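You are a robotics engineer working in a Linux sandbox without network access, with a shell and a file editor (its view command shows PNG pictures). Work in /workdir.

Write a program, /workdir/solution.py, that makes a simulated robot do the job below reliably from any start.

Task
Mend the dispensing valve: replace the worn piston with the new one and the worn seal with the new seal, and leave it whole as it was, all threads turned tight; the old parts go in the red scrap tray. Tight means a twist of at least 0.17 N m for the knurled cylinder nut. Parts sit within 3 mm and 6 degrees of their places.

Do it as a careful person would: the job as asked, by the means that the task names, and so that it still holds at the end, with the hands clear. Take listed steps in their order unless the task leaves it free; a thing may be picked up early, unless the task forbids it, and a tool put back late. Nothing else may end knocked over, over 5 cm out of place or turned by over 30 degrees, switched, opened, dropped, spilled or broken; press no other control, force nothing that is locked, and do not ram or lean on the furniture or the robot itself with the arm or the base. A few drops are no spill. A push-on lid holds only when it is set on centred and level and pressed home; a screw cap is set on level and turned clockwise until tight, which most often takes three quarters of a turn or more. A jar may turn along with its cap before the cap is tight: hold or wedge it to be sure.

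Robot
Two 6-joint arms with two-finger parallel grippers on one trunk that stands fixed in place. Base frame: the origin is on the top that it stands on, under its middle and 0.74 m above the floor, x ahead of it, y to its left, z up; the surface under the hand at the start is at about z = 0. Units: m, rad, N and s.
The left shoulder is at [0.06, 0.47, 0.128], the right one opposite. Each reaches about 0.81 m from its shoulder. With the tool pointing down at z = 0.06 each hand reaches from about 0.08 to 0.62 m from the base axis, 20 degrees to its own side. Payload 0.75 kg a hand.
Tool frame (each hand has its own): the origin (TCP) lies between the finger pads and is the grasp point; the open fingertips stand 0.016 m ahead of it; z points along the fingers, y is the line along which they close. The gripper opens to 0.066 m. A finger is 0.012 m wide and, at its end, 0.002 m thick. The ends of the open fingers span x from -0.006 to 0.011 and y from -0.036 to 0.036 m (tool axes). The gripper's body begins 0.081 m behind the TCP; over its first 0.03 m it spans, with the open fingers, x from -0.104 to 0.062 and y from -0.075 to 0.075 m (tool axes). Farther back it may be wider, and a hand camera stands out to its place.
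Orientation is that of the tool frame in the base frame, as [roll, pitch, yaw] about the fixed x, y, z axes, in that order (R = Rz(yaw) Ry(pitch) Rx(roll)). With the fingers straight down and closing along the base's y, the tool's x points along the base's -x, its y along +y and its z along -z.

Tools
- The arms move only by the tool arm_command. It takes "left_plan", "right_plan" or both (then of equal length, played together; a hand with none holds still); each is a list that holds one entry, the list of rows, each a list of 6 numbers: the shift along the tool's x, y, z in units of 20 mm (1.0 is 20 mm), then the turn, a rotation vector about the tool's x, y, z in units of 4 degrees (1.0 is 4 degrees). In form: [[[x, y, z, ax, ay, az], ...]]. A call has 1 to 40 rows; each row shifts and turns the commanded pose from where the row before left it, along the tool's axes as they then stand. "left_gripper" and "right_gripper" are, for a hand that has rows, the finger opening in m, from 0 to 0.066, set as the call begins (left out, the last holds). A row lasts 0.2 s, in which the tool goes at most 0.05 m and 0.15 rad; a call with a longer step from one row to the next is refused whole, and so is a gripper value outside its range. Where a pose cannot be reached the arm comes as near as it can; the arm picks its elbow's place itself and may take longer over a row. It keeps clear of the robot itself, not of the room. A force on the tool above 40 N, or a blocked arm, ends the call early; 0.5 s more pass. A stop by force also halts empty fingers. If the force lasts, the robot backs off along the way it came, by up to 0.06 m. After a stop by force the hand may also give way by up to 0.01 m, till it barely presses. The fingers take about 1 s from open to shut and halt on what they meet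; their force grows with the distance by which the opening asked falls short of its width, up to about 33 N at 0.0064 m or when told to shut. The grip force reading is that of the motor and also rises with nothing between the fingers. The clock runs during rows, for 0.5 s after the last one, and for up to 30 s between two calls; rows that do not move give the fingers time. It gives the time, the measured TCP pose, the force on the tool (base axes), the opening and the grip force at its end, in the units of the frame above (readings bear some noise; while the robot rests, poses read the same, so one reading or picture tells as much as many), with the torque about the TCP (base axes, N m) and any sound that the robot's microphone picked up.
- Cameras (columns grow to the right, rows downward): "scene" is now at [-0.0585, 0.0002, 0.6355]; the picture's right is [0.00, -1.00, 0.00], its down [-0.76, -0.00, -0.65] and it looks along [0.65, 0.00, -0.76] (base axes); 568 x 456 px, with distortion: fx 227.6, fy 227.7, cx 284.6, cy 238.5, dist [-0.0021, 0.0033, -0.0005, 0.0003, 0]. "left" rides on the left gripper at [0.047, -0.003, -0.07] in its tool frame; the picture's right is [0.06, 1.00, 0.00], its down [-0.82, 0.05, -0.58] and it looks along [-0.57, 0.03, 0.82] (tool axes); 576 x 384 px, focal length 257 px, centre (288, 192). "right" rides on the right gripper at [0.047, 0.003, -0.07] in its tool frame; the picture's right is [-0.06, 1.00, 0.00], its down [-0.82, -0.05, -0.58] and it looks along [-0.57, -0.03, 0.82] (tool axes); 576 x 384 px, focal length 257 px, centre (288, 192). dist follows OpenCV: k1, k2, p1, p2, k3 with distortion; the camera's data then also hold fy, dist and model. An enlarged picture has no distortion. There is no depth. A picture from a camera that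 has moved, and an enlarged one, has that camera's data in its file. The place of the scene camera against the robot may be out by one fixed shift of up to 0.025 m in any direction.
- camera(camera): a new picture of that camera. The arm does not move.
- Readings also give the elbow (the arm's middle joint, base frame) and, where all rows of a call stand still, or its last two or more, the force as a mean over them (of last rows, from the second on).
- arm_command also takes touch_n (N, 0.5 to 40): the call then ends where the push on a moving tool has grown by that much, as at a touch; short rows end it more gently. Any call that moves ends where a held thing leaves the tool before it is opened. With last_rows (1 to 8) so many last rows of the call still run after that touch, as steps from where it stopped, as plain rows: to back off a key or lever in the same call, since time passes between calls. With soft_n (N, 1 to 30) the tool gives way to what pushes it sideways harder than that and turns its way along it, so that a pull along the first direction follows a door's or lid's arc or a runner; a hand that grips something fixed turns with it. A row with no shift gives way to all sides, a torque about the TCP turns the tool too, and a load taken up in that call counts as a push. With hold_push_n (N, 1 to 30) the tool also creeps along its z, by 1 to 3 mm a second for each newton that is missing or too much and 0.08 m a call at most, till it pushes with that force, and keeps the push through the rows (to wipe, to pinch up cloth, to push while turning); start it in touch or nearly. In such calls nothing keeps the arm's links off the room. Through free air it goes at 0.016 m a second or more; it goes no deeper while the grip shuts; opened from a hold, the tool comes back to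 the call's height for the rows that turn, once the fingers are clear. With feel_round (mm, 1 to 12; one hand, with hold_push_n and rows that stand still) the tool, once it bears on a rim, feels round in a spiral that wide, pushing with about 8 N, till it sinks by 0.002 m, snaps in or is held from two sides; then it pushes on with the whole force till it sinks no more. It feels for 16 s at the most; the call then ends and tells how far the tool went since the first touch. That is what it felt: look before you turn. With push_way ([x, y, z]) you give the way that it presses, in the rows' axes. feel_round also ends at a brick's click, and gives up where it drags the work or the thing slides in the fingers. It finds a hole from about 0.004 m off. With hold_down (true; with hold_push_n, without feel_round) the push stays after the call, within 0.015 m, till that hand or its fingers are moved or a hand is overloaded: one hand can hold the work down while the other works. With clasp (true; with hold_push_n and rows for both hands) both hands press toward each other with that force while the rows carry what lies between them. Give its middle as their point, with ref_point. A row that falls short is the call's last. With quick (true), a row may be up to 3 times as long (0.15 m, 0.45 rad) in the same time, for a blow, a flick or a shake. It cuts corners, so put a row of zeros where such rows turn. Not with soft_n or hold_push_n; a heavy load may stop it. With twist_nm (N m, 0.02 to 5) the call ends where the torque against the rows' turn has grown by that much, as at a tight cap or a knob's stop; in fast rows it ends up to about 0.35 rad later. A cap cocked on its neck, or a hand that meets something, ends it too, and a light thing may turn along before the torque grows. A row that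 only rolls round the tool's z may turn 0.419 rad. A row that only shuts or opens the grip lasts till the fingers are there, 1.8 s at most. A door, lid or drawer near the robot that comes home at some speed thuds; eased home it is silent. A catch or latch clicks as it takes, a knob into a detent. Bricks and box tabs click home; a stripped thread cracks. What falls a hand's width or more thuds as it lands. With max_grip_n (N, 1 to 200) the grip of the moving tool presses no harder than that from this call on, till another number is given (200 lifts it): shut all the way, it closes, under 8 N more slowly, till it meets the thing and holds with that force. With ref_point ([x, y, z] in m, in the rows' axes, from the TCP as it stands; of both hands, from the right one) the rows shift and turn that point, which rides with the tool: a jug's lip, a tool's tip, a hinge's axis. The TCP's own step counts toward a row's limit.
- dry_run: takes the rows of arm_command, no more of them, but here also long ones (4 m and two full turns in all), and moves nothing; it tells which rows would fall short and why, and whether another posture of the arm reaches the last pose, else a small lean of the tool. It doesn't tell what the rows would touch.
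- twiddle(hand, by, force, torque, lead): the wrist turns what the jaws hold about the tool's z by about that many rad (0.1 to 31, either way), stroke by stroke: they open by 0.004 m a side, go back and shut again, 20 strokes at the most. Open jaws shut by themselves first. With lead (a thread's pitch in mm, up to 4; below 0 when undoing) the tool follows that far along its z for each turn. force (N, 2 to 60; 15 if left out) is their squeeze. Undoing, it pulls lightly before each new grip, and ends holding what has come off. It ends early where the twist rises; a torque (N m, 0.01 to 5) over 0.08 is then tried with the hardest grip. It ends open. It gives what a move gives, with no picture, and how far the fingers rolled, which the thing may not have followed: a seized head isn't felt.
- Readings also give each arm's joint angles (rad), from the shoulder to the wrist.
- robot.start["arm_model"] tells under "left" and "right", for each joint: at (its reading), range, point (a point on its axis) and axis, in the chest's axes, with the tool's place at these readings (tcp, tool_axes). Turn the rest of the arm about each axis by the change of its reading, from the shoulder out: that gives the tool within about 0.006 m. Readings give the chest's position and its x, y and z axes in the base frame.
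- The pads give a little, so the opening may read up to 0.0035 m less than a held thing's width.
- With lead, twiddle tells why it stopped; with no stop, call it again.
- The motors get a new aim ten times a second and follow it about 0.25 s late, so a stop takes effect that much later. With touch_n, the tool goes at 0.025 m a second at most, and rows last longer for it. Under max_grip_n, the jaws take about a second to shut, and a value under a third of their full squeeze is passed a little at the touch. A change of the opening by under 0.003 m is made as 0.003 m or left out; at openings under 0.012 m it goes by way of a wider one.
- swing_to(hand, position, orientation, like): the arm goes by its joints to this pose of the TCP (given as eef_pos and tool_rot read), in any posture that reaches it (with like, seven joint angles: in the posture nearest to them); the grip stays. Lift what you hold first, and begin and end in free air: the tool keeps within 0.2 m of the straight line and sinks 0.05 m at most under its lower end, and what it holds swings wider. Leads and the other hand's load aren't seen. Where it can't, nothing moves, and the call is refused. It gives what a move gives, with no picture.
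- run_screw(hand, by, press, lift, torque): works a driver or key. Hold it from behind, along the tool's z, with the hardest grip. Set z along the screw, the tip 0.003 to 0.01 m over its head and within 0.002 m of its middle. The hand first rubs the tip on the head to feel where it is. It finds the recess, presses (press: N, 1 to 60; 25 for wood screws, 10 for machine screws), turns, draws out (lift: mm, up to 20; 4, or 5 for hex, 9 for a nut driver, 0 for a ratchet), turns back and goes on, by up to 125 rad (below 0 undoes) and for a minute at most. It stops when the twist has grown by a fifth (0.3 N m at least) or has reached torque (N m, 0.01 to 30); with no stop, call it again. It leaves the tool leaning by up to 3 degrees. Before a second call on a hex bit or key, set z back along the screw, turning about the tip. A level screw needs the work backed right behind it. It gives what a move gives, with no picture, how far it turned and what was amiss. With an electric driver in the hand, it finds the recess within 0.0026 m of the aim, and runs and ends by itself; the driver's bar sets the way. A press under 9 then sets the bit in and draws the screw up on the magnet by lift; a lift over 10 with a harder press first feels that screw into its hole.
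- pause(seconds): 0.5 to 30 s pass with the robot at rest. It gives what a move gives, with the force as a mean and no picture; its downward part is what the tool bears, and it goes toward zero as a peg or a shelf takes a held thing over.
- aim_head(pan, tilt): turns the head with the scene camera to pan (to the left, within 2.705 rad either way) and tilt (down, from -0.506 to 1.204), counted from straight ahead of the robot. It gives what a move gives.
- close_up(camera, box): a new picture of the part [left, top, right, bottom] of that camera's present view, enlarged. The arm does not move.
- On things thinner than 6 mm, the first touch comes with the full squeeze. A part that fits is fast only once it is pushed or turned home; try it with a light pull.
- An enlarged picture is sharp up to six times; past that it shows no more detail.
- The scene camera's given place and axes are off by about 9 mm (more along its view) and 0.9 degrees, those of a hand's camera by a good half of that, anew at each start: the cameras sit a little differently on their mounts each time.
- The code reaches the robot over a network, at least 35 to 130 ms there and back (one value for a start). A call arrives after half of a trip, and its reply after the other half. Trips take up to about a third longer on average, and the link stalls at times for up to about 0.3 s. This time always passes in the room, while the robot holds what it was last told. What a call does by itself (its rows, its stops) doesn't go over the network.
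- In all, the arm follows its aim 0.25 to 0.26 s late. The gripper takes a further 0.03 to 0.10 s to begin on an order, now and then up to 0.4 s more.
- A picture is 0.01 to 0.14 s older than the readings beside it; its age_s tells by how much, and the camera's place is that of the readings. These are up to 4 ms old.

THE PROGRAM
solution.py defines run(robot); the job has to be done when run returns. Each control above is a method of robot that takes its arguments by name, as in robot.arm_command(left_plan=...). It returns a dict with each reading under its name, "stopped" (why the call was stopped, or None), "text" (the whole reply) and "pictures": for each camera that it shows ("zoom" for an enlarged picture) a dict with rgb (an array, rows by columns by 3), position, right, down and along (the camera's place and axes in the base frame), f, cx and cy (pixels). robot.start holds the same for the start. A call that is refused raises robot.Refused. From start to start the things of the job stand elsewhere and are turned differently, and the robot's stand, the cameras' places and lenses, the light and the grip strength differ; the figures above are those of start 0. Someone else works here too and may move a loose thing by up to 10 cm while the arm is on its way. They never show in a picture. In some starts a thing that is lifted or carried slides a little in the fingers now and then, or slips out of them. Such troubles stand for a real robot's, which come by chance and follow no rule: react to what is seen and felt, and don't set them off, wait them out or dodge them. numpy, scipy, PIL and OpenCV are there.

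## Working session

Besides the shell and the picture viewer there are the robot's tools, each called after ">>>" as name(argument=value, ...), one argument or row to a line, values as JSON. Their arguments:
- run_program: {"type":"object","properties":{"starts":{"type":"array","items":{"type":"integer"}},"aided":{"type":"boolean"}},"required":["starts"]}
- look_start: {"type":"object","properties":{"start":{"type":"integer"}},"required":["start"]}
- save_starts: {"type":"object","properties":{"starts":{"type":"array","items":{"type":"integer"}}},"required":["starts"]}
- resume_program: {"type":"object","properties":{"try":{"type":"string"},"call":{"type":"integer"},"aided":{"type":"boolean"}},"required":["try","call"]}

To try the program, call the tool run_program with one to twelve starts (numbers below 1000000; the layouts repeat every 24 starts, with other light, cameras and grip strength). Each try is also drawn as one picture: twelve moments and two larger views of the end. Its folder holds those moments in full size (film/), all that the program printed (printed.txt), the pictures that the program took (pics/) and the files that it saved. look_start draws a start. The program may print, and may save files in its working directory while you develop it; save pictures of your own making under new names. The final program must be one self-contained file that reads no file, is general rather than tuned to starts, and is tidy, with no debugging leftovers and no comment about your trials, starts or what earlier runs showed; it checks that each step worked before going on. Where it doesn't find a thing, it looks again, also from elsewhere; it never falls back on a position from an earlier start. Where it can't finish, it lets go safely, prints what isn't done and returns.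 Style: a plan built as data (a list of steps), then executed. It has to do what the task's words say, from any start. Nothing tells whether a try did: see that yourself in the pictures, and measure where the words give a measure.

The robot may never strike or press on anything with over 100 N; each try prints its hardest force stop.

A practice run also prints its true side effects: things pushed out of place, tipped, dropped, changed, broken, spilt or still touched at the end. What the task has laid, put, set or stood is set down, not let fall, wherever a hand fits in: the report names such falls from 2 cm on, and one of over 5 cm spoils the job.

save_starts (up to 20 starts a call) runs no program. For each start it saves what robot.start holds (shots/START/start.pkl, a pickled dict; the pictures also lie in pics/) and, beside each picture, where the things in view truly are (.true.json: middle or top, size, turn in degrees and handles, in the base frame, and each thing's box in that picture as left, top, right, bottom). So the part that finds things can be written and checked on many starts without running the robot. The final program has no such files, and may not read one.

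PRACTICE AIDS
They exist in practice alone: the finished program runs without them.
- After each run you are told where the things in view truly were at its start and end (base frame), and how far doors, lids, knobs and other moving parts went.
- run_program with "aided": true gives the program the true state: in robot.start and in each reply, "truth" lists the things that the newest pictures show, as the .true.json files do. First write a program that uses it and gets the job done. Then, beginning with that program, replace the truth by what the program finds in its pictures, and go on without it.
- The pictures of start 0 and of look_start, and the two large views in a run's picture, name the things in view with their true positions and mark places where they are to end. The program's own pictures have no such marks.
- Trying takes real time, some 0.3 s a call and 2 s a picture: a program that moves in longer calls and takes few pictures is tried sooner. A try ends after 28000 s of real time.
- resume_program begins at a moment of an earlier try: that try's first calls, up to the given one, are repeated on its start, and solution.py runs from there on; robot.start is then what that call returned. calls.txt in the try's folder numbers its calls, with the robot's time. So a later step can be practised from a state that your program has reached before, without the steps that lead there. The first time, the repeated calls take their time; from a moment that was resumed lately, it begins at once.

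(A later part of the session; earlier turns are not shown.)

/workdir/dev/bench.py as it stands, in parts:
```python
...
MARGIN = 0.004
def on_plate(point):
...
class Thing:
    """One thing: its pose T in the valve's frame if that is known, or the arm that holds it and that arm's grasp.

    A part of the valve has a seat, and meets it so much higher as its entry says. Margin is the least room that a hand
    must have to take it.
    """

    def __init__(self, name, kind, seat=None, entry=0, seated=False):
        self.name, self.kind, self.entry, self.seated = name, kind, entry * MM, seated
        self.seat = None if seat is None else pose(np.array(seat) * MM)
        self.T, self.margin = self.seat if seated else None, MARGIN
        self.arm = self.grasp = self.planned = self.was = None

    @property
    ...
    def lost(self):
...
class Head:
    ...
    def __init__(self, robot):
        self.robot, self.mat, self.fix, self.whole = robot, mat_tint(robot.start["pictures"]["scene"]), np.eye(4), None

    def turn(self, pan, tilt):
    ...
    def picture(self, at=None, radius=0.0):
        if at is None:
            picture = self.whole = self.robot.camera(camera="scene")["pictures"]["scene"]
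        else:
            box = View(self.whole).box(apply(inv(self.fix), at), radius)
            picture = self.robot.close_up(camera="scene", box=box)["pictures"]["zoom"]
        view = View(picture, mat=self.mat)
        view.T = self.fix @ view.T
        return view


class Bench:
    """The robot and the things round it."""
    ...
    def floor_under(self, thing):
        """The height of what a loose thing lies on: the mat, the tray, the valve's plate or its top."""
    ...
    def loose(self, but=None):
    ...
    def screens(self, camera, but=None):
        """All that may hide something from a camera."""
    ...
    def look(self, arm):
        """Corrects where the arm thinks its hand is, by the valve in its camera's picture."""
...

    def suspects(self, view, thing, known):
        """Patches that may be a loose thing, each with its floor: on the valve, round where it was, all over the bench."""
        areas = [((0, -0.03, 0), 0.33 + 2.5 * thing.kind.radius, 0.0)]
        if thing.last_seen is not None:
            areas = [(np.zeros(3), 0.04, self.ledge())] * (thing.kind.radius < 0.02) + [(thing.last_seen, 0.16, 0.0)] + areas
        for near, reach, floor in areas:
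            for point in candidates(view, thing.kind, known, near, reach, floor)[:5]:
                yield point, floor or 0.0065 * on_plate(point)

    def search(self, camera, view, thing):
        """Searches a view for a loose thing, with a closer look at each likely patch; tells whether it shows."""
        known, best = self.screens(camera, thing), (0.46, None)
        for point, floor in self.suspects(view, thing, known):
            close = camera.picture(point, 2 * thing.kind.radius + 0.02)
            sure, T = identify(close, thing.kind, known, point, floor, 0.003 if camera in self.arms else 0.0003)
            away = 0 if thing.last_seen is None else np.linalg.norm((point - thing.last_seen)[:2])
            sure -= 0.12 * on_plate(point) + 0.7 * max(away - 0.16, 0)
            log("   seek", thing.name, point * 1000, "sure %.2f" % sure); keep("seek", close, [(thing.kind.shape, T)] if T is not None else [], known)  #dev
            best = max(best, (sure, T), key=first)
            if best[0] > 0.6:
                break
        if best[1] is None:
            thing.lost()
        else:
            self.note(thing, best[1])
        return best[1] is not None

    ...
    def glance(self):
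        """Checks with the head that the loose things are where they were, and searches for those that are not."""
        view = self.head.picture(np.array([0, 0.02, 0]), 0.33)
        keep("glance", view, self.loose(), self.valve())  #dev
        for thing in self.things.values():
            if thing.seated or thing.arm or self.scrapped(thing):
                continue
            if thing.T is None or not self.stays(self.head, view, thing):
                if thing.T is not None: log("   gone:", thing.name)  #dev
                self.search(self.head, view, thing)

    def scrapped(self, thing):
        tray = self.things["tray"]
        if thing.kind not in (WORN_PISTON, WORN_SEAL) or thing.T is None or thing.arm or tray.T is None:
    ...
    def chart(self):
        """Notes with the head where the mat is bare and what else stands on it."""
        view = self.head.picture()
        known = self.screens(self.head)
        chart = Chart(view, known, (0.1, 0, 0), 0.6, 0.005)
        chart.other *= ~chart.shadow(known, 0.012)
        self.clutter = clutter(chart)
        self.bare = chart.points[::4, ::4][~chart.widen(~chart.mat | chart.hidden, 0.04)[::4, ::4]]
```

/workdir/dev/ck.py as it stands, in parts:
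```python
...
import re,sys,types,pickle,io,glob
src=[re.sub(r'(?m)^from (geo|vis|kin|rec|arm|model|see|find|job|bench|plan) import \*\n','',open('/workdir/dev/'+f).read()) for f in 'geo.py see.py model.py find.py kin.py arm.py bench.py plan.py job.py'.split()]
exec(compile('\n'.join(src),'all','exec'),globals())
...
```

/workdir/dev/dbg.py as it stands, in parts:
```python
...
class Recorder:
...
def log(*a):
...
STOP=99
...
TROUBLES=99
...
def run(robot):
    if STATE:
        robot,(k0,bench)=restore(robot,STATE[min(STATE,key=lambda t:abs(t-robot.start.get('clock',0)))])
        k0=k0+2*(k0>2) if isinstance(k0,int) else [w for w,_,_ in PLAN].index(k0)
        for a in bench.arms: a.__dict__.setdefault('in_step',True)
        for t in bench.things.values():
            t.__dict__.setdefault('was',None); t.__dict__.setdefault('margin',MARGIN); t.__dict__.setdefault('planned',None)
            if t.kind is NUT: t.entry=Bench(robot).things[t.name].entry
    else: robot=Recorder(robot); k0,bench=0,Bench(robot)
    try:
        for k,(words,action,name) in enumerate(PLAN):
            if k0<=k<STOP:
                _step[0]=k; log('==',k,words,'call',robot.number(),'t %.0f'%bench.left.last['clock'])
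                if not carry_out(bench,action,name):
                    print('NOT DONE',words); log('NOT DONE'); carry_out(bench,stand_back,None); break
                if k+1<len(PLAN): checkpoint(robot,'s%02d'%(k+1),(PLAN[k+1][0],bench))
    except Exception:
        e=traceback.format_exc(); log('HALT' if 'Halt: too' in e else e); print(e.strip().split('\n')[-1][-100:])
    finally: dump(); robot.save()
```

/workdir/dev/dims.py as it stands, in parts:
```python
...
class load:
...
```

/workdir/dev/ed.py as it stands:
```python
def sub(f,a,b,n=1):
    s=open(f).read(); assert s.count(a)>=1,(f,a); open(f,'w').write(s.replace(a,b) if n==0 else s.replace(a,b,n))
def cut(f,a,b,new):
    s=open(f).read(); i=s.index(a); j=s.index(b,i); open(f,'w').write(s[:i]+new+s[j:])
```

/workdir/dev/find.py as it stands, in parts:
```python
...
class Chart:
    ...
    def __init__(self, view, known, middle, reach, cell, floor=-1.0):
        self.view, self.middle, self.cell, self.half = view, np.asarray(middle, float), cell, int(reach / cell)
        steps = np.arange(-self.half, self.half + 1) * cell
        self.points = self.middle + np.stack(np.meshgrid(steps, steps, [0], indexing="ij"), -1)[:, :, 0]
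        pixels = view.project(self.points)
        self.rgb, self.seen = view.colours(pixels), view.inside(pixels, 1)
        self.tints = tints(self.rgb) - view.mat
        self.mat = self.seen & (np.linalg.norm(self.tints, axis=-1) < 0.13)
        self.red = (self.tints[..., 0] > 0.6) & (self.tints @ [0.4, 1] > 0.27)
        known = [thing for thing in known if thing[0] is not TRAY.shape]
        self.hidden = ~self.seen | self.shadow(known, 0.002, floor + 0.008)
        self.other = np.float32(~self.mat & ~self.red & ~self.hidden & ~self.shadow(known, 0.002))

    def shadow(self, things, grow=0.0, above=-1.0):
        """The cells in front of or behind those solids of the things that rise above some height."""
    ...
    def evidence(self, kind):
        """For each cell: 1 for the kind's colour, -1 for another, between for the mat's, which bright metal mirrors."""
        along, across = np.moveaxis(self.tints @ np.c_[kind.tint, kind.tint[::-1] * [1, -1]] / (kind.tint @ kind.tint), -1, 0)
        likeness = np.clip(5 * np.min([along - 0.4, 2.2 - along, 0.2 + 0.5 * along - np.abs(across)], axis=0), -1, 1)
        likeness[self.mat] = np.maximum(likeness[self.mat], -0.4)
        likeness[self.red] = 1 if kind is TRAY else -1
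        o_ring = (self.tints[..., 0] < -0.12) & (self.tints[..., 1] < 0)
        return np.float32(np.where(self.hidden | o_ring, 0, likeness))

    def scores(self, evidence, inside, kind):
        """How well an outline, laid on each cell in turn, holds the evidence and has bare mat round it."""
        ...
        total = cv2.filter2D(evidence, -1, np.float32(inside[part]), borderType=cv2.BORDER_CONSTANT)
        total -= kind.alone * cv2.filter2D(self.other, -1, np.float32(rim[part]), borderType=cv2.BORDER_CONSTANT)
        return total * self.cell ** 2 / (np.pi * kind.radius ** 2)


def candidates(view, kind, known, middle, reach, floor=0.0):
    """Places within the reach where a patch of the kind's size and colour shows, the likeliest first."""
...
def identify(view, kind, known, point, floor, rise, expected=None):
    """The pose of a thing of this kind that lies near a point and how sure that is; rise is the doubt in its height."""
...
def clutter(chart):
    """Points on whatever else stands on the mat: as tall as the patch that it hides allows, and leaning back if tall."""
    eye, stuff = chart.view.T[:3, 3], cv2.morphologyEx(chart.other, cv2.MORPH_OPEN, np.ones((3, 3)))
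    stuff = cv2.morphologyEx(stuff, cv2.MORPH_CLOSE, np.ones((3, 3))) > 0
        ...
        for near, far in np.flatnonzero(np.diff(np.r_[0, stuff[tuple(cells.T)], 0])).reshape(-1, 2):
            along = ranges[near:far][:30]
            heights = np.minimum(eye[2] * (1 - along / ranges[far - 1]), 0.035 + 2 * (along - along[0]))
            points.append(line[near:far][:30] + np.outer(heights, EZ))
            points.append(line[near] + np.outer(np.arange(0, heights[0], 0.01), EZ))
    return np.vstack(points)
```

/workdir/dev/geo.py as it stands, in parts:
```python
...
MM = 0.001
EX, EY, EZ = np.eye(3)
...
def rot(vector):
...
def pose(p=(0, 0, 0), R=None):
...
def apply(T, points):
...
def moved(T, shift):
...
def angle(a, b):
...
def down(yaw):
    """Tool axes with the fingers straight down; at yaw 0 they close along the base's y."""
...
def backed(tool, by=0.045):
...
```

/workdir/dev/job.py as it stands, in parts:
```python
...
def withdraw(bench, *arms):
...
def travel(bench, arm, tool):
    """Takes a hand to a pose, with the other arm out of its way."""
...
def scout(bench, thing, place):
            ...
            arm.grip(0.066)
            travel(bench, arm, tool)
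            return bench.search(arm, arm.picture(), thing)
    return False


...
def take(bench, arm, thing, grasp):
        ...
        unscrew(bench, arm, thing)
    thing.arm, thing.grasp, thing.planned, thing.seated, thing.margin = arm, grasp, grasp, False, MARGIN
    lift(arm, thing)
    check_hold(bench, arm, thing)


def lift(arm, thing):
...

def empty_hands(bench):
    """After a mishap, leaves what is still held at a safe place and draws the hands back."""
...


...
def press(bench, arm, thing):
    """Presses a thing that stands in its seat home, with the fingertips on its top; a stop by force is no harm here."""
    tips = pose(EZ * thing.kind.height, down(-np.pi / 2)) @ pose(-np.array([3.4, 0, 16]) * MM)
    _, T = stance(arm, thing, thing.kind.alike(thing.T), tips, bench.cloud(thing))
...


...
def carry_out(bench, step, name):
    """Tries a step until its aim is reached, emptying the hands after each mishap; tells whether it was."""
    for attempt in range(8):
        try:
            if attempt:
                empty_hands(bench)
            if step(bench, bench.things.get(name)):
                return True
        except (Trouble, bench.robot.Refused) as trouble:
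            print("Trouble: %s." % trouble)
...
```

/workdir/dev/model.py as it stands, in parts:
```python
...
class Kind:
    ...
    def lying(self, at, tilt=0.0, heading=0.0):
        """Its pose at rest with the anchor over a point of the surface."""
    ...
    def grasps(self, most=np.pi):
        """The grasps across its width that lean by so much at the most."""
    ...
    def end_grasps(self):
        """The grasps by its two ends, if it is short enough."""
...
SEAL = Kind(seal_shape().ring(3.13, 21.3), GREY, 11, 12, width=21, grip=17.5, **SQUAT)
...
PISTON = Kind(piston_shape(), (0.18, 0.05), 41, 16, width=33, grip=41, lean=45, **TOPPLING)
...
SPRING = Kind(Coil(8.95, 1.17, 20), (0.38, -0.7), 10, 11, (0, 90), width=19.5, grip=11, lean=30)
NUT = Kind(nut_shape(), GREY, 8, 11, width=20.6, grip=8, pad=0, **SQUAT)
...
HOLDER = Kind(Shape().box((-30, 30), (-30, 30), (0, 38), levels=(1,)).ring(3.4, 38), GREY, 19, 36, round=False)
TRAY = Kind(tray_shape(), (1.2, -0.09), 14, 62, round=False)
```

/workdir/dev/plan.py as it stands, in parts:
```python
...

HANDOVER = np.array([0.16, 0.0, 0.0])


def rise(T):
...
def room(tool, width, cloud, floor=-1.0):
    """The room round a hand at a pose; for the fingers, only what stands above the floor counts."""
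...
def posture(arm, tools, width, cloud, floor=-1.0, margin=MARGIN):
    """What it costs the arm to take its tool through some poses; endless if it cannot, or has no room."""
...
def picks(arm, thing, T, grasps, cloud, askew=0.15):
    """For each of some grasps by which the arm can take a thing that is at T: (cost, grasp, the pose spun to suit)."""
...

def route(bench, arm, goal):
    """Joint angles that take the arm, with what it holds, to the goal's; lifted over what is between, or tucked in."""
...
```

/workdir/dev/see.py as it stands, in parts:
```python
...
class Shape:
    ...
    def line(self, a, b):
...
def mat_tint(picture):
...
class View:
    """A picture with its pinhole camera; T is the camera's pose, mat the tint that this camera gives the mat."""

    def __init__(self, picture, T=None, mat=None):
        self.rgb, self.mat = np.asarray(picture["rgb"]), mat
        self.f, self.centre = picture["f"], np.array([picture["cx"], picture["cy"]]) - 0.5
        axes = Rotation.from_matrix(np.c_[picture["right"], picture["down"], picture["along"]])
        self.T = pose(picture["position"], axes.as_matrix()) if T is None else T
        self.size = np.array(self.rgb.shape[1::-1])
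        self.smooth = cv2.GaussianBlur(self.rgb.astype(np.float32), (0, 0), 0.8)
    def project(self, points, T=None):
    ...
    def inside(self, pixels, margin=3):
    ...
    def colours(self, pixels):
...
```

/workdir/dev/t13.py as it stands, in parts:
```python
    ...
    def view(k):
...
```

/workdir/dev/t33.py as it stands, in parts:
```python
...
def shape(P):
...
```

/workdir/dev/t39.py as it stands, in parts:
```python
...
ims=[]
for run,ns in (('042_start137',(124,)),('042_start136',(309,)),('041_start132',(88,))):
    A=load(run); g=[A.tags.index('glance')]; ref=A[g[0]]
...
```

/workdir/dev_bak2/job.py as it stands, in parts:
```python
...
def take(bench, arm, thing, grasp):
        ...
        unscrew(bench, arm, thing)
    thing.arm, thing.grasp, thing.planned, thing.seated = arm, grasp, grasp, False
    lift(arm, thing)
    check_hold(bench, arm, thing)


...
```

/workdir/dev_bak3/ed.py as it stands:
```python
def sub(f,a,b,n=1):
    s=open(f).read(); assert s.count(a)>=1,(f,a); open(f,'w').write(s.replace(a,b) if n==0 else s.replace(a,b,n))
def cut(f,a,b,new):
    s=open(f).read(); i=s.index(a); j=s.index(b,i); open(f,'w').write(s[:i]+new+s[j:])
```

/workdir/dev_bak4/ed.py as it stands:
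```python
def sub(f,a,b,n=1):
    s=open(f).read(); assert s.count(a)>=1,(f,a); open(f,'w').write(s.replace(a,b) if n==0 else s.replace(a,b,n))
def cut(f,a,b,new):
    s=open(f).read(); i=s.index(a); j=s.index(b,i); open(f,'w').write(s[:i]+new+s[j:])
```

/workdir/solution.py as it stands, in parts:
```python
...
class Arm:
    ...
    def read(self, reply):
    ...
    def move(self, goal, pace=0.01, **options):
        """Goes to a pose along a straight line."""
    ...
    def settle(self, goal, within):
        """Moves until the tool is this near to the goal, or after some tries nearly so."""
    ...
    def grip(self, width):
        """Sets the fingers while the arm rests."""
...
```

View /workdir/pics/a.png

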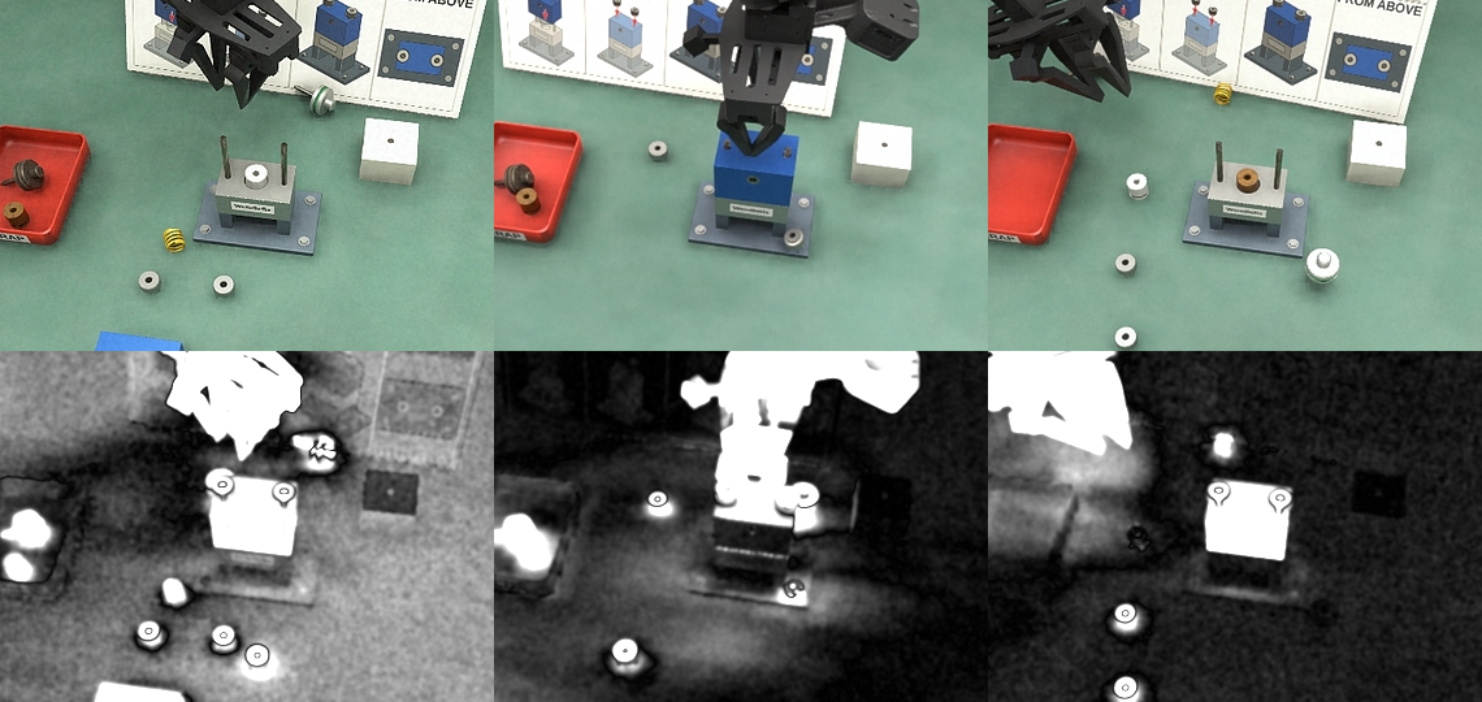

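```bash
cd /workdir/dev; python3 - <<'E'
from ed import *
sub('see.py','''    """A picture with its pinhole camera; T is the camera's pose, mat the tint that this camera gives the mat."""

    def __init__(self, picture, T=None, mat=None):
        self.rgb, self.mat = np.asarray(picture["rgb"]), mat
''','''    """A picture with its pinhole camera; T is the camera's pose, mat the tint that this camera gives the mat.

    A backdrop is an earlier view from the same pose, with the loose things that it showed.
    """

    def __init__(self, picture, T=None, mat=None, backdrop=None):
        self.rgb, self.mat, self.backdrop = np.asarray(picture["rgb"]), mat, backdrop
''')
sub('find.py','''        self.other = np.float32(~self.mat & ~self.red & ~self.hidden & ~self.shadow(known, 0.002))
''','''        self.other = ~self.mat & ~self.red & ~self.hidden & ~self.shadow(known, 0.002)
        self.scenery = self.unchanged(*view.backdrop) if view.backdrop else np.zeros_like(self.seen)

    def unchanged(self, earlier, loose):
        """The cells that look as they did in an earlier view, exposure aside, and held no loose thing then."""
        pixels = earlier.project(self.points)
        ratios = np.log((self.rgb + 10) / (earlier.colours(pixels) + 10))
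        alike = np.abs(ratios - np.median(ratios, axis=(0, 1))).max(-1) < 0.12
        return alike & earlier.inside(pixels, 1) & ~self.shadow(loose, 0.004)
''')
sub('find.py','''        likeness[self.red] = 1 if kind is TRAY else -1
''','''        likeness[self.scenery] = -0.4
        likeness[self.red] = 1 if kind is TRAY else -1
''')
sub('find.py','''        total -= kind.alone * cv2.filter2D(self.other, -1, np.float32(rim[part]), borderType=cv2.BORDER_CONSTANT)
''','''        crowd = np.float32(self.other & ~self.scenery)
        total -= kind.alone * cv2.filter2D(crowd, -1, np.float32(rim[part]), borderType=cv2.BORDER_CONSTANT)
''')
sub('find.py','cv2.morphologyEx(chart.other, cv2.MORPH_OPEN','cv2.morphologyEx(np.uint8(chart.other), cv2.MORPH_OPEN')
sub('find.py','''            along = ranges[near:far][:30]
            heights = np.minimum(eye[2] * (1 - along / ranges[far - 1]), 0.035 + 2 * (along - along[0]))
            points.append(line[near:far][:30] + np.outer(heights, EZ))
''','''            along, foot = ranges[near:far][:38], 0.012 if far - near > 40 else 0.035
            heights = np.minimum(eye[2] * (1 - along / ranges[far - 1]), foot + 1.6 * (along - along[0]))
            points.append(line[near:far][:38] + np.outer(heights, EZ))
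''')
sub('bench.py','chart.other *= ~chart.shadow(known, 0.012)','chart.other &= ~chart.shadow(known, 0.012)')
sub('bench.py','''        self.robot, self.mat, self.fix, self.whole = robot, mat_tint(robot.start["pictures"]["scene"]), np.eye(4), None
''','''        self.robot, self.mat, self.fix = robot, mat_tint(robot.start["pictures"]["scene"]), np.eye(4)
        self.whole = self.backdrop = None
''')
sub('bench.py','view = View(picture, mat=self.mat)\n        view.T = self.fix','view = View(picture, mat=self.mat, backdrop=self.backdrop)\n        view.T = self.fix')
sub('bench.py','''                self.search(self.head, view, thing)

''','''                self.search(self.head, view, thing)
        self.head.backdrop = self.head.backdrop or (view, self.loose())

''')
E
cat > t40.py <<'E'
import builtins,re,sys,time
builtins.log=lambda *a:0; builtins.keep=lambda *a,**k:0
from dims import *
from bench import *
K=[TRAY,HOLDER,PISTON,SEAL]
for run,n,k,true in (('042_start137',124,PISTON,(.175,-.039)),('042_start136',309,NUT,(-.027,-.048)),('042_start136',494,NUT,(-.027,-.048)),('041_start132',88,SPRING,(.171,.055))):
    A=load(run); g=A.tags.index('glance'); ref=A[g]; g2=A.tags.index('glance',g+1)
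    then=[(x.shape,T) for x,T in zip(K,A[g2].info['poses'])]
    v=A[n-1]; j=n+(n==309)*13
    while A.tags[j]!='seek': j+=1
    known=[(eval(s),T) for s,T in A[j].info['others']]
    for bd in (None,(ref,then)):
        v.backdrop=bd
        c=candidates(v,k,known,np.array([0,-.03,0]),.37,0.0)[:5]
        print(run[4:],n,bd is not None,np.round(c[:,:2]*1000).tolist())
        for m in [n-1]+[i for i in range(n,min(n+45,len(A))) if A.tags[i]=='seek' and np.allclose(A.raw[i]['T'][:3,3],v.T[:3,3],atol=2e-3)]:
            w=A[m]; w.backdrop=bd; p=np.r_[true,min(k.anchor[2],.025)+.0065*on_plate(true)]
            if m>=n and not w.inside(w.project(p),60): continue
            s,T=identify(w,k,known,p+[.003,-.003,0],.0065*on_plate(true),.0003)
            print('    d%d %.2f'%(m+1,s),'' if T is None else (apply(T,k.anchor)*1000,'tilt %.0f head %.0f'%(np.degrees(angle(T[:3,2],EZ)),np.degrees(np.arctan2(T[1,2],T[0,2])))))
            if m>=n: break
E
python3 t40.py
```

```text
start137 124 False [[192.0, 181.0], [283.0, 210.0], [-163.0, 322.0], [355.0, -19.0], [357.0, -19.0]]
    d124 0.00 
    d128 0.00 
start137 124 True [[181.0, 7.0], [176.0, -54.0], [237.0, 2.0]]
    d124 0.64 (array([171.73, -49.67,  15.95]), 'tilt 136 head 47')
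    d128 0.67 (array([169.68, -50.08,  16.96]), 'tilt 90 head -117')
start136 309 False [[-7.0, -52.0], [359.0, 267.0], [-204.0, 328.0], [33.0, -373.0], [-6.0, 54.0]]
    d309 0.66 (array([-24.59, -46.03,  11.4 ]), 'tilt 180 head -108')
    d322 0.46 (array([-26.47, -48.6 ,  14.49]), 'tilt 0 head -65')
start136 309 True [[367.0, 269.0], [138.0, -6.0], [-15.0, -50.0], [136.0, 49.0], [244.0, 109.0]]
    d309 0.67 (array([-27.39, -48.93,  17.4 ]), 'tilt 90 head -171')
    d322 0.46 (array([-26.48, -48.58,  14.49]), 'tilt 0 head -49')
start136 494 False [[-7.0, -52.0], [33.0, -373.0], [-205.0, 328.0], [73.0, -380.0], [-244.0, 328.0]]
    d494 0.68 (array([-24.55, -46.09,  11.4 ]), 'tilt 180 head -114')
    d496 0.47 (array([-28.17, -48.44,  17.4 ]), 'tilt 90 head -16')
start136 494 True [[-22.0, -46.0], [9.0, 164.0], [55.0, 210.0], [6.0, 54.0], [9.0, 197.0]]
    d494 0.66 (array([-24.6 , -46.07,  11.4 ]), 'tilt 180 head -128')
    d496 0.48 (array([-27.38, -48.15,  17.4 ]), 'tilt 90 head -148')
start132 88 False []
    d88 0.00 
    d91 0.00 
start132 88 True []
    d88 0.00 
    d91 0.00 
```

```bash
cd /workdir/dev; cat > t41.py <<'E'
from ck import *
import time
b=load('042_start136',14); th=b.things['right nut']; k=th.kind
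print(th.middle*1000, th.T[:3,2])
for x,y in ((-27,-48),(-27,48),(27,-48),(27,48),(0,52),(0,-52),(-35,0),(35,0),(-50,0),(50,0),(0,0),(-20,0)):
    o=''
    for tilt,head in ((0,0),(180,0),(90,0),(90,90)):
        th.T=k.lying(np.array([x,y,6.5*on_plate([x*MM,y*MM])])*MM,np.radians(tilt),np.radians(head)); th.margin=0.0013
        cloud=b.cloud(th); g=k.grasps()+k.end_grasps()
        o+=' %3d/%d:'%(tilt,head)+''.join(a.side[0] if picks(a,th,th.T,g,cloud,0.5) else '-' for a in b.arms)
    print((x,y),o,flush=True)
E
timeout 550 python3 t41.py
```

```text
[-28.15 -43.01  18.89] [-0.49  0.87  0.01]
(-27, -48)    0/0:-- 180/0:--  90/0:lr  90/90:--
(-27, 48)    0/0:-- 180/0:--  90/0:lr  90/90:--
(27, -48)    0/0:-- 180/0:--  90/0:-r  90/90:-r
(27, 48)    0/0:-- 180/0:--  90/0:l-  90/90:l-
(0, 52)    0/0:-- 180/0:--  90/0:l-  90/90:--
(0, -52)    0/0:-- 180/0:--  90/0:--  90/90:--
(-35, 0)    0/0:-- 180/0:--  90/0:lr  90/90:lr
(35, 0)    0/0:-- 180/0:--  90/0:--  90/90:--
(-50, 0)    0/0:-- 180/0:--  90/0:lr  90/90:lr
(50, 0)    0/0:-- 180/0:--  90/0:--  90/90:--
(0, 0)    0/0:-- 180/0:--  90/0:--  90/90:--
(-20, 0)    0/0:-- 180/0:--  90/0:--  90/90:--
```

```bash
cd /workdir/dev; sed -n 1,85p geo.py | grep -A4 "^def \(down\|backed\|spun\|moved\|first\)"; python3 - <<'E'
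from ed import *
sub('plan.py','''def route(bench, arm, goal):''','''def shove(bench, thing):
    """A push with the fingertips that takes a loose thing toward the open: (arm, the tool's start, its shift), or None."""
    kind, middle, cloud = thing.kind, thing.middle, bench.cloud(thing)
    cloud, skin = cloud[np.abs(cloud - middle).max(1) < 0.3], apply(thing.T, kind.shape.skin)
    walls = cKDTree(cloud[cloud[:, 2] > bench.floor_under(thing) + 0.002, :2])
    turns = [rot(EZ * turn) for turn in np.arange(16) * np.pi / 8]
    hands = [R @ rot(EY * slant) @ down(roll) for R in turns[::2] for slant in (0.2, 0.5, 0.8) for roll in np.arange(4) * np.pi / 2]
    ways = [(walls.query((middle + np.outer([0, 0.01, 0.025, 0.045], R[:, 0]))[:, :2])[0], R[:, 0]) for R in turns]
    for free, way in sorted(ways, key=lambda pair: -pair[0].sum()):
        if free.min() < min(free[0], kind.radius) - 0.002:
            continue
        tips, best = middle - way * (((middle - skin) @ way).max() + 0.012), (np.inf, None)
        for tool in [pose(tips, R) @ pose(-TIPS) for R in hands]:
            if room(tool, 0.006, skin) > 0.002:
                tools = [tool, backed(tool), moved(tool, way * 0.055), backed(moved(tool, way * 0.055))]
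                for arm in filter(lambda arm: arm.calibrated, bench.arms):
                    best = min(best, (posture(arm, tools, 0.006, cloud, margin=0.001), (arm, tool, way * 0.055)), key=first)
        if best[1]:
            return best[1]
    return None


def route(bench, arm, goal):''')
sub('plan.py','''HANDOVER = np.array([0.16, 0.0, 0.0])
''','''HANDOVER = np.array([0.16, 0.0, 0.0])
TIPS = np.array([3.4, 0, 16]) * MM
''')
sub('job.py','pose(-np.array([3.4, 0, 16]) * MM)','pose(-TIPS)')
E
cat > t42.py <<'E'
from ck import *
import time
b=load('042_start136',14); th=b.things['right nut']; k=th.kind
for x,y in ((-27,-48),(-27,48),(27,-48),(27,48),(0,52),(0,-52),(-35,0),(35,0),(-50,0),(50,0),(0,0),(-20,0),(0,-77),(0,77),(20,20)):
    th.T=k.lying(np.array([x,y,6.5*on_plate([x*MM,y*MM])])*MM,0,0); t=time.time(); r=shove(b,th)
    print((x,y),'%.1fs'%(time.time()-t),r and (r[0].side,r[2]*1000,r[1][:3,2]),flush=True)
E
timeout 550 python3 t42.py
```

```text
def first(items):
    return items[0]


def unit(v):
--
def moved(T, shift):
    return pose(shift) @ T


def nudged(T, step):
--
def down(yaw):
    """Tool axes with the fingers straight down; at yaw 0 they close along the base's y."""
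    return rot(EZ * yaw) @ np.diag([-1.0, 1.0, -1.0])


def backed(tool, by=0.045):
    return tool @ pose(-EZ * by)


def spun(T, turn):
    return T @ pose(R=rot(EZ * turn))
(-27, -48) 0.7s ('right', array([-38.89,  38.89,   0.  ]), array([ 0.34,  0.34, -0.88]))
(-27, 48) 0.4s ('left', array([-38.89, -38.89,   0.  ]), array([ 0.34, -0.34, -0.88]))
(27, -48) 0.4s ('right', array([38.89, 38.89,  0.  ]), array([-0.34,  0.34, -0.88]))
(27, 48) 0.2s ('left', array([ 50.81, -21.05,   0.  ]), array([-0.  , -0.72, -0.7 ]))
(0, 52) 0.8s None
(0, -52) 0.8s None
(-35, 0) 1.1s ('left', array([-21.05,  50.81,   0.  ]), array([ 0.72, -0.  , -0.7 ]))
(35, 0) 1.2s None
(-50, 0) 1.6s ('left', array([ 0., 55.,  0.]), array([ 0.48, -0.  , -0.88]))
(50, 0) 1.4s None
(0, 0) 2.6s None
(-20, 0) 3.1s None
(0, -77) 1.1s ('right', array([ 50.81, -21.05,   0.  ]), array([ 0.  ,  0.48, -0.88]))
(0, 77) 1.0s ('left', array([-50.81,  21.05,   0.  ]), array([-0.  , -0.48, -0.88]))
(20, 20) 2.1s None
```

```bash
cd /workdir/dev; python3 - <<'E'
from ed import *
sub('plan.py','bench.floor_under(thing) + 0.002, :2]','bench.floor_under(thing) + 0.004, :2]')
sub('plan.py','''    hands = [R @ rot(EY * slant) @ down(roll) for R in turns[::2] for slant in (0.2, 0.5, 0.8) for roll in np.arange(4) * np.pi / 2]
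''','''    hands = [R @ rot(EY * slant) @ roll @ down(0) for R in turns for slant in (0.25, 0.55, 0.85) for roll in turns[::2]]
''')
sub('plan.py','''                tools = [tool, backed(tool), moved(tool, way * 0.055), backed(moved(tool, way * 0.055))]
''','''                tools = [tool, moved(tool, way * 0.045), backed(tool), backed(moved(tool, way * 0.045))]
''')
sub('plan.py','(arm, tool, way * 0.055))','(arm, tool, way * 0.045))')
sub('plan.py','[0, 0.01, 0.025, 0.045]','[0, 0.01, 0.02, 0.035]')
E
timeout 550 python3 t42.py
```

```text
(-27, -48) 1.8s ('right', array([ -0., -45.,   0.]), array([ 0.75, -0.  , -0.66]))
(-27, 48) 1.6s ('left', array([ 0., 45.,  0.]), array([ 0.75, -0.  , -0.66]))
(27, -48) 3.8s ('right', array([45.,  0.,  0.]), array([ 0.  ,  0.52, -0.85]))
(27, 48) 2.3s ('left', array([-17.22,  41.57,   0.  ]), array([-0.48, -0.2 , -0.85]))
(0, 52) 3.5s ('left', array([-41.57,  17.22,   0.  ]), array([-0.29, -0.69, -0.66]))
(0, -52) 3.7s ('right', array([ 41.57, -17.22,   0.  ]), array([ 0.2 ,  0.48, -0.85]))
(-35, 0) 3.5s ('right', array([-17.22, -41.57,   0.  ]), array([ 0.75, -0.  , -0.66]))
(35, 0) 5.7s None
(-50, 0) 3.7s ('left', array([-17.22,  41.57,   0.  ]), array([ 0.52, -0.  , -0.85]))
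(50, 0) 5.3s ('left', array([ -0., -45.,   0.]), array([-0.48, -0.2 , -0.85]))
(0, 0) 10.0s None
(-20, 0) 11.6s None
(0, -77) 4.1s ('right', array([ 41.57, -17.22,   0.  ]), array([ 0.2 ,  0.48, -0.85]))
(0, 77) 3.6s ('left', array([-41.57,  17.22,   0.  ]), array([-0.  , -0.52, -0.85]))
(20, 20) 9.9s None
```

```bash
cd /workdir/dev; python3 - <<'E'
from ed import *
sub('bench.py','''    A part of the valve has a seat, and meets it so much higher as its entry says. Margin is the least room that a hand
    must have to take it.
''','''    A part of the valve has a seat, and meets it so much higher as its entry says. Margin is the least room that a hand
    must have to take it, and snags counts the attempts that have failed since it was last lifted.
''')
sub('bench.py','''        self.T, self.margin = self.seat if seated else None, MARGIN
''','''        self.T, self.margin, self.snags = self.seat if seated else None, MARGIN, 0
''')
sub('bench.py','''    def suspects(self, view, thing, known):
        """Patches that may be a loose thing, each with its floor: on the valve, round where it was, all over the bench."""
        areas = [((0, -0.03, 0), 0.33 + 2.5 * thing.kind.radius, 0.0)]
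        if thing.last_seen is not None:
            areas = [(np.zeros(3), 0.04, self.ledge())] * (thing.kind.radius < 0.02) + [(thing.last_seen, 0.16, 0.0)] + areas
''','''    def suspects(self, view, thing, known, place):
        """Patches that may be a loose thing, each with its floor: on the valve, then round a place or all over the bench."""
        areas = [((0, -0.03, 0), 0.33 + 2.5 * thing.kind.radius, 0.0) if place is None else (place, 0.16, 0.0)]
        if thing.last_seen is not None:
            ledge, near = (np.zeros(3), 0.04, self.ledge()), (thing.last_seen, 0.16, 0.0)
            areas = [ledge] * (thing.kind.radius < 0.02) + [near] * (place is None) + areas
''')
sub('bench.py','''    def search(self, camera, view, thing):
        """Searches a view for a loose thing, with a closer look at each likely patch; tells whether it shows."""
        known, best = self.screens(camera, thing), (0.46, None)
        for point, floor in self.suspects(view, thing, known):
''','''    def search(self, camera, view, thing, place=None, least=0.46):
        """Searches a view for a loose thing, with a closer look at each likely patch; tells whether it shows."""
        known, best = self.screens(camera, thing), (least, None)
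        for point, floor in self.suspects(view, thing, known, place):
''')
sub('job.py','return bench.search(arm, arm.picture(), thing)','return bench.search(arm, arm.picture(), thing, place)')
sub('job.py','''    bench.search(arm, arm.picture(), thing)
    return False''','''    bench.search(arm, arm.picture(), thing, thing.last_seen)
    return False''')
sub('job.py','''    thing.arm, thing.grasp, thing.planned, thing.seated, thing.margin = arm, grasp, grasp, False, MARGIN
    lift(arm, thing)
''','''    thing.arm, thing.grasp, thing.planned, thing.seated = arm, grasp, grasp, False
    lift(arm, thing)
    thing.margin, thing.snags = MARGIN, 0
''')
sub('job.py','''def empty_hands(bench):''','''def dislodge(bench, thing):
    """Pushes a loose thing that the fingers cannot take, or that shows only faintly where it lies, into the open."""
    thing.snags = 0
    withdraw(bench, *bench.arms)
    seen = thing.T is not None or bench.search(bench.head, bench.head.picture(thing.last_seen, 0.25), thing, least=0.3)
    way = shove(bench, thing) if seen else None
    log("   dislodge", thing.name, seen and thing.middle * 1000, way and (way[0].side, way[2] * 1000, way[1][:3, 2]))  #dev
    if way is not None:
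        arm, tool, shift = way
        arm.grip(0.006)
        travel(bench, arm, backed(tool))
        bench.look(arm)
        arm.settle(tool, 0.0015)
        thing.T = moved(thing.T, shift)
        thing.lost()
        arm.move(moved(tool, shift), pace=0.004, free=False)
        arm.move(backed(arm.tool), free=False)
        withdraw(bench, arm)


def empty_hands(bench):''')
sub('job.py','''    for attempt in range(8):
        try:
            if attempt:
                empty_hands(bench)
            if step(bench, bench.things.get(name)):
                return True
''','''    thing = bench.things.get(name)
    for attempt in range(12):
        try:
            if attempt:
                empty_hands(bench)
            if attempt and thing and thing.last_seen is not None and not thing.seated:
                thing.snags += 1
                if thing.snags == 3:
                    dislodge(bench, thing)
            if step(bench, thing):
                return True
''')
sub('dbg.py',"t.__dict__.setdefault('planned',None)","t.__dict__.setdefault('planned',None); t.__dict__.setdefault('snags',0)")
sub('dbg.py',"""    else: robot=Recorder(robot); k0,bench=0,Bench(robot)""","""        bench.head.__dict__.setdefault('backdrop',None)
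        if PREP: PREP(bench,now)
    else: robot=Recorder(robot); k0,bench=0,Bench(robot)""")
sub('dbg.py',"""    if STATE:
""","""    if STATE:
        now=robot.start
""")
sub('dbg.py',"STOP=99\n","""STOP=99; PREP=None
def _get(self): return dict(self.__dict__,rgb=cv2.imencode('.jpg',self.rgb,[cv2.IMWRITE_JPEG_QUALITY,95])[1].tobytes(),smooth=None,backdrop=None)
def _set(self,d):
    self.__dict__.update(d); self.rgb=cv2.imdecode(np.frombuffer(d['rgb'],np.uint8),1); self.smooth=cv2.GaussianBlur(self.rgb.astype(np.float32),(0,0),0.8)
View.__getstate__=_get; View.__setstate__=_set
""")
sub('ck.py',"t.__dict__.setdefault('margin',MARGIN)\n","t.__dict__.setdefault('margin',MARGIN); t.__dict__.setdefault('snags',0)\n")
open('ck.py','a').write("""
def _set(self,d):
    self.__dict__.update(d); self.rgb=cv2.imdecode(np.frombuffer(d['rgb'],np.uint8),1); self.smooth=cv2.GaussianBlur(self.rgb.astype(np.float32),(0,0),0.8)
View.__setstate__=_set
""")
E
cat > mkprep.py <<'E'
"""python3 mkprep.py RUN STOP [code]: prep.py gives an old checkpoint its backdrop and a fresh chart"""
import builtins,sys,base64
builtins.log=lambda *a:0; builtins.keep=lambda *a,**k:0
from dims import *
A=load(sys.argv[1]); g=A.tags.index('glance'); ref=A[g]; poses=A[A.tags.index('glance',g+1)].info['poses']
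jpg=base64.b64encode(cv2.imencode('.jpg',ref.rgb,[cv2.IMWRITE_JPEG_QUALITY,97])[1].tobytes()).decode()
T=ref.T
open('prep.py','w').write(f'''STOP={sys.argv[2]}; TROUBLES=13
def PREP(bench,now):
    T=np.array({T.tolist()})
    v=View(dict(rgb=cv2.imdecode(np.frombuffer(base64.b64decode("{jpg}"),np.uint8),1),f={ref.f},cx={ref.centre[0]+.5},cy={ref.centre[1]+.5},right=T[:3,0],down=T[:3,1],along=T[:3,2],position=T[:3,3]))
    bench.head.backdrop=(v,[(k.shape,np.array(U)) for k,U in zip([TRAY,HOLDER,PISTON,SEAL],{[p.tolist() for p in poses]})])
    for a in bench.arms:
        if a.side+'_width' in now: a.read(now); a.in_step=False
    {sys.argv[3] if len(sys.argv)>3 else 'pass'}
    withdraw(bench,*bench.arms); bench.chart()
''')
E
python3 mkprep.py 042_start136 16; python3 build.py dbg.py prep.py --state ../runs/042_start136/ck_s14_*.pkl; ls -la ../solution.py
```

```text
../runs/042_start136/ck_s14_658.pkl 658 1189.5 s close_up
-rw-r--r-- 1 agent agent 375324 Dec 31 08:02 ../solution.py
```

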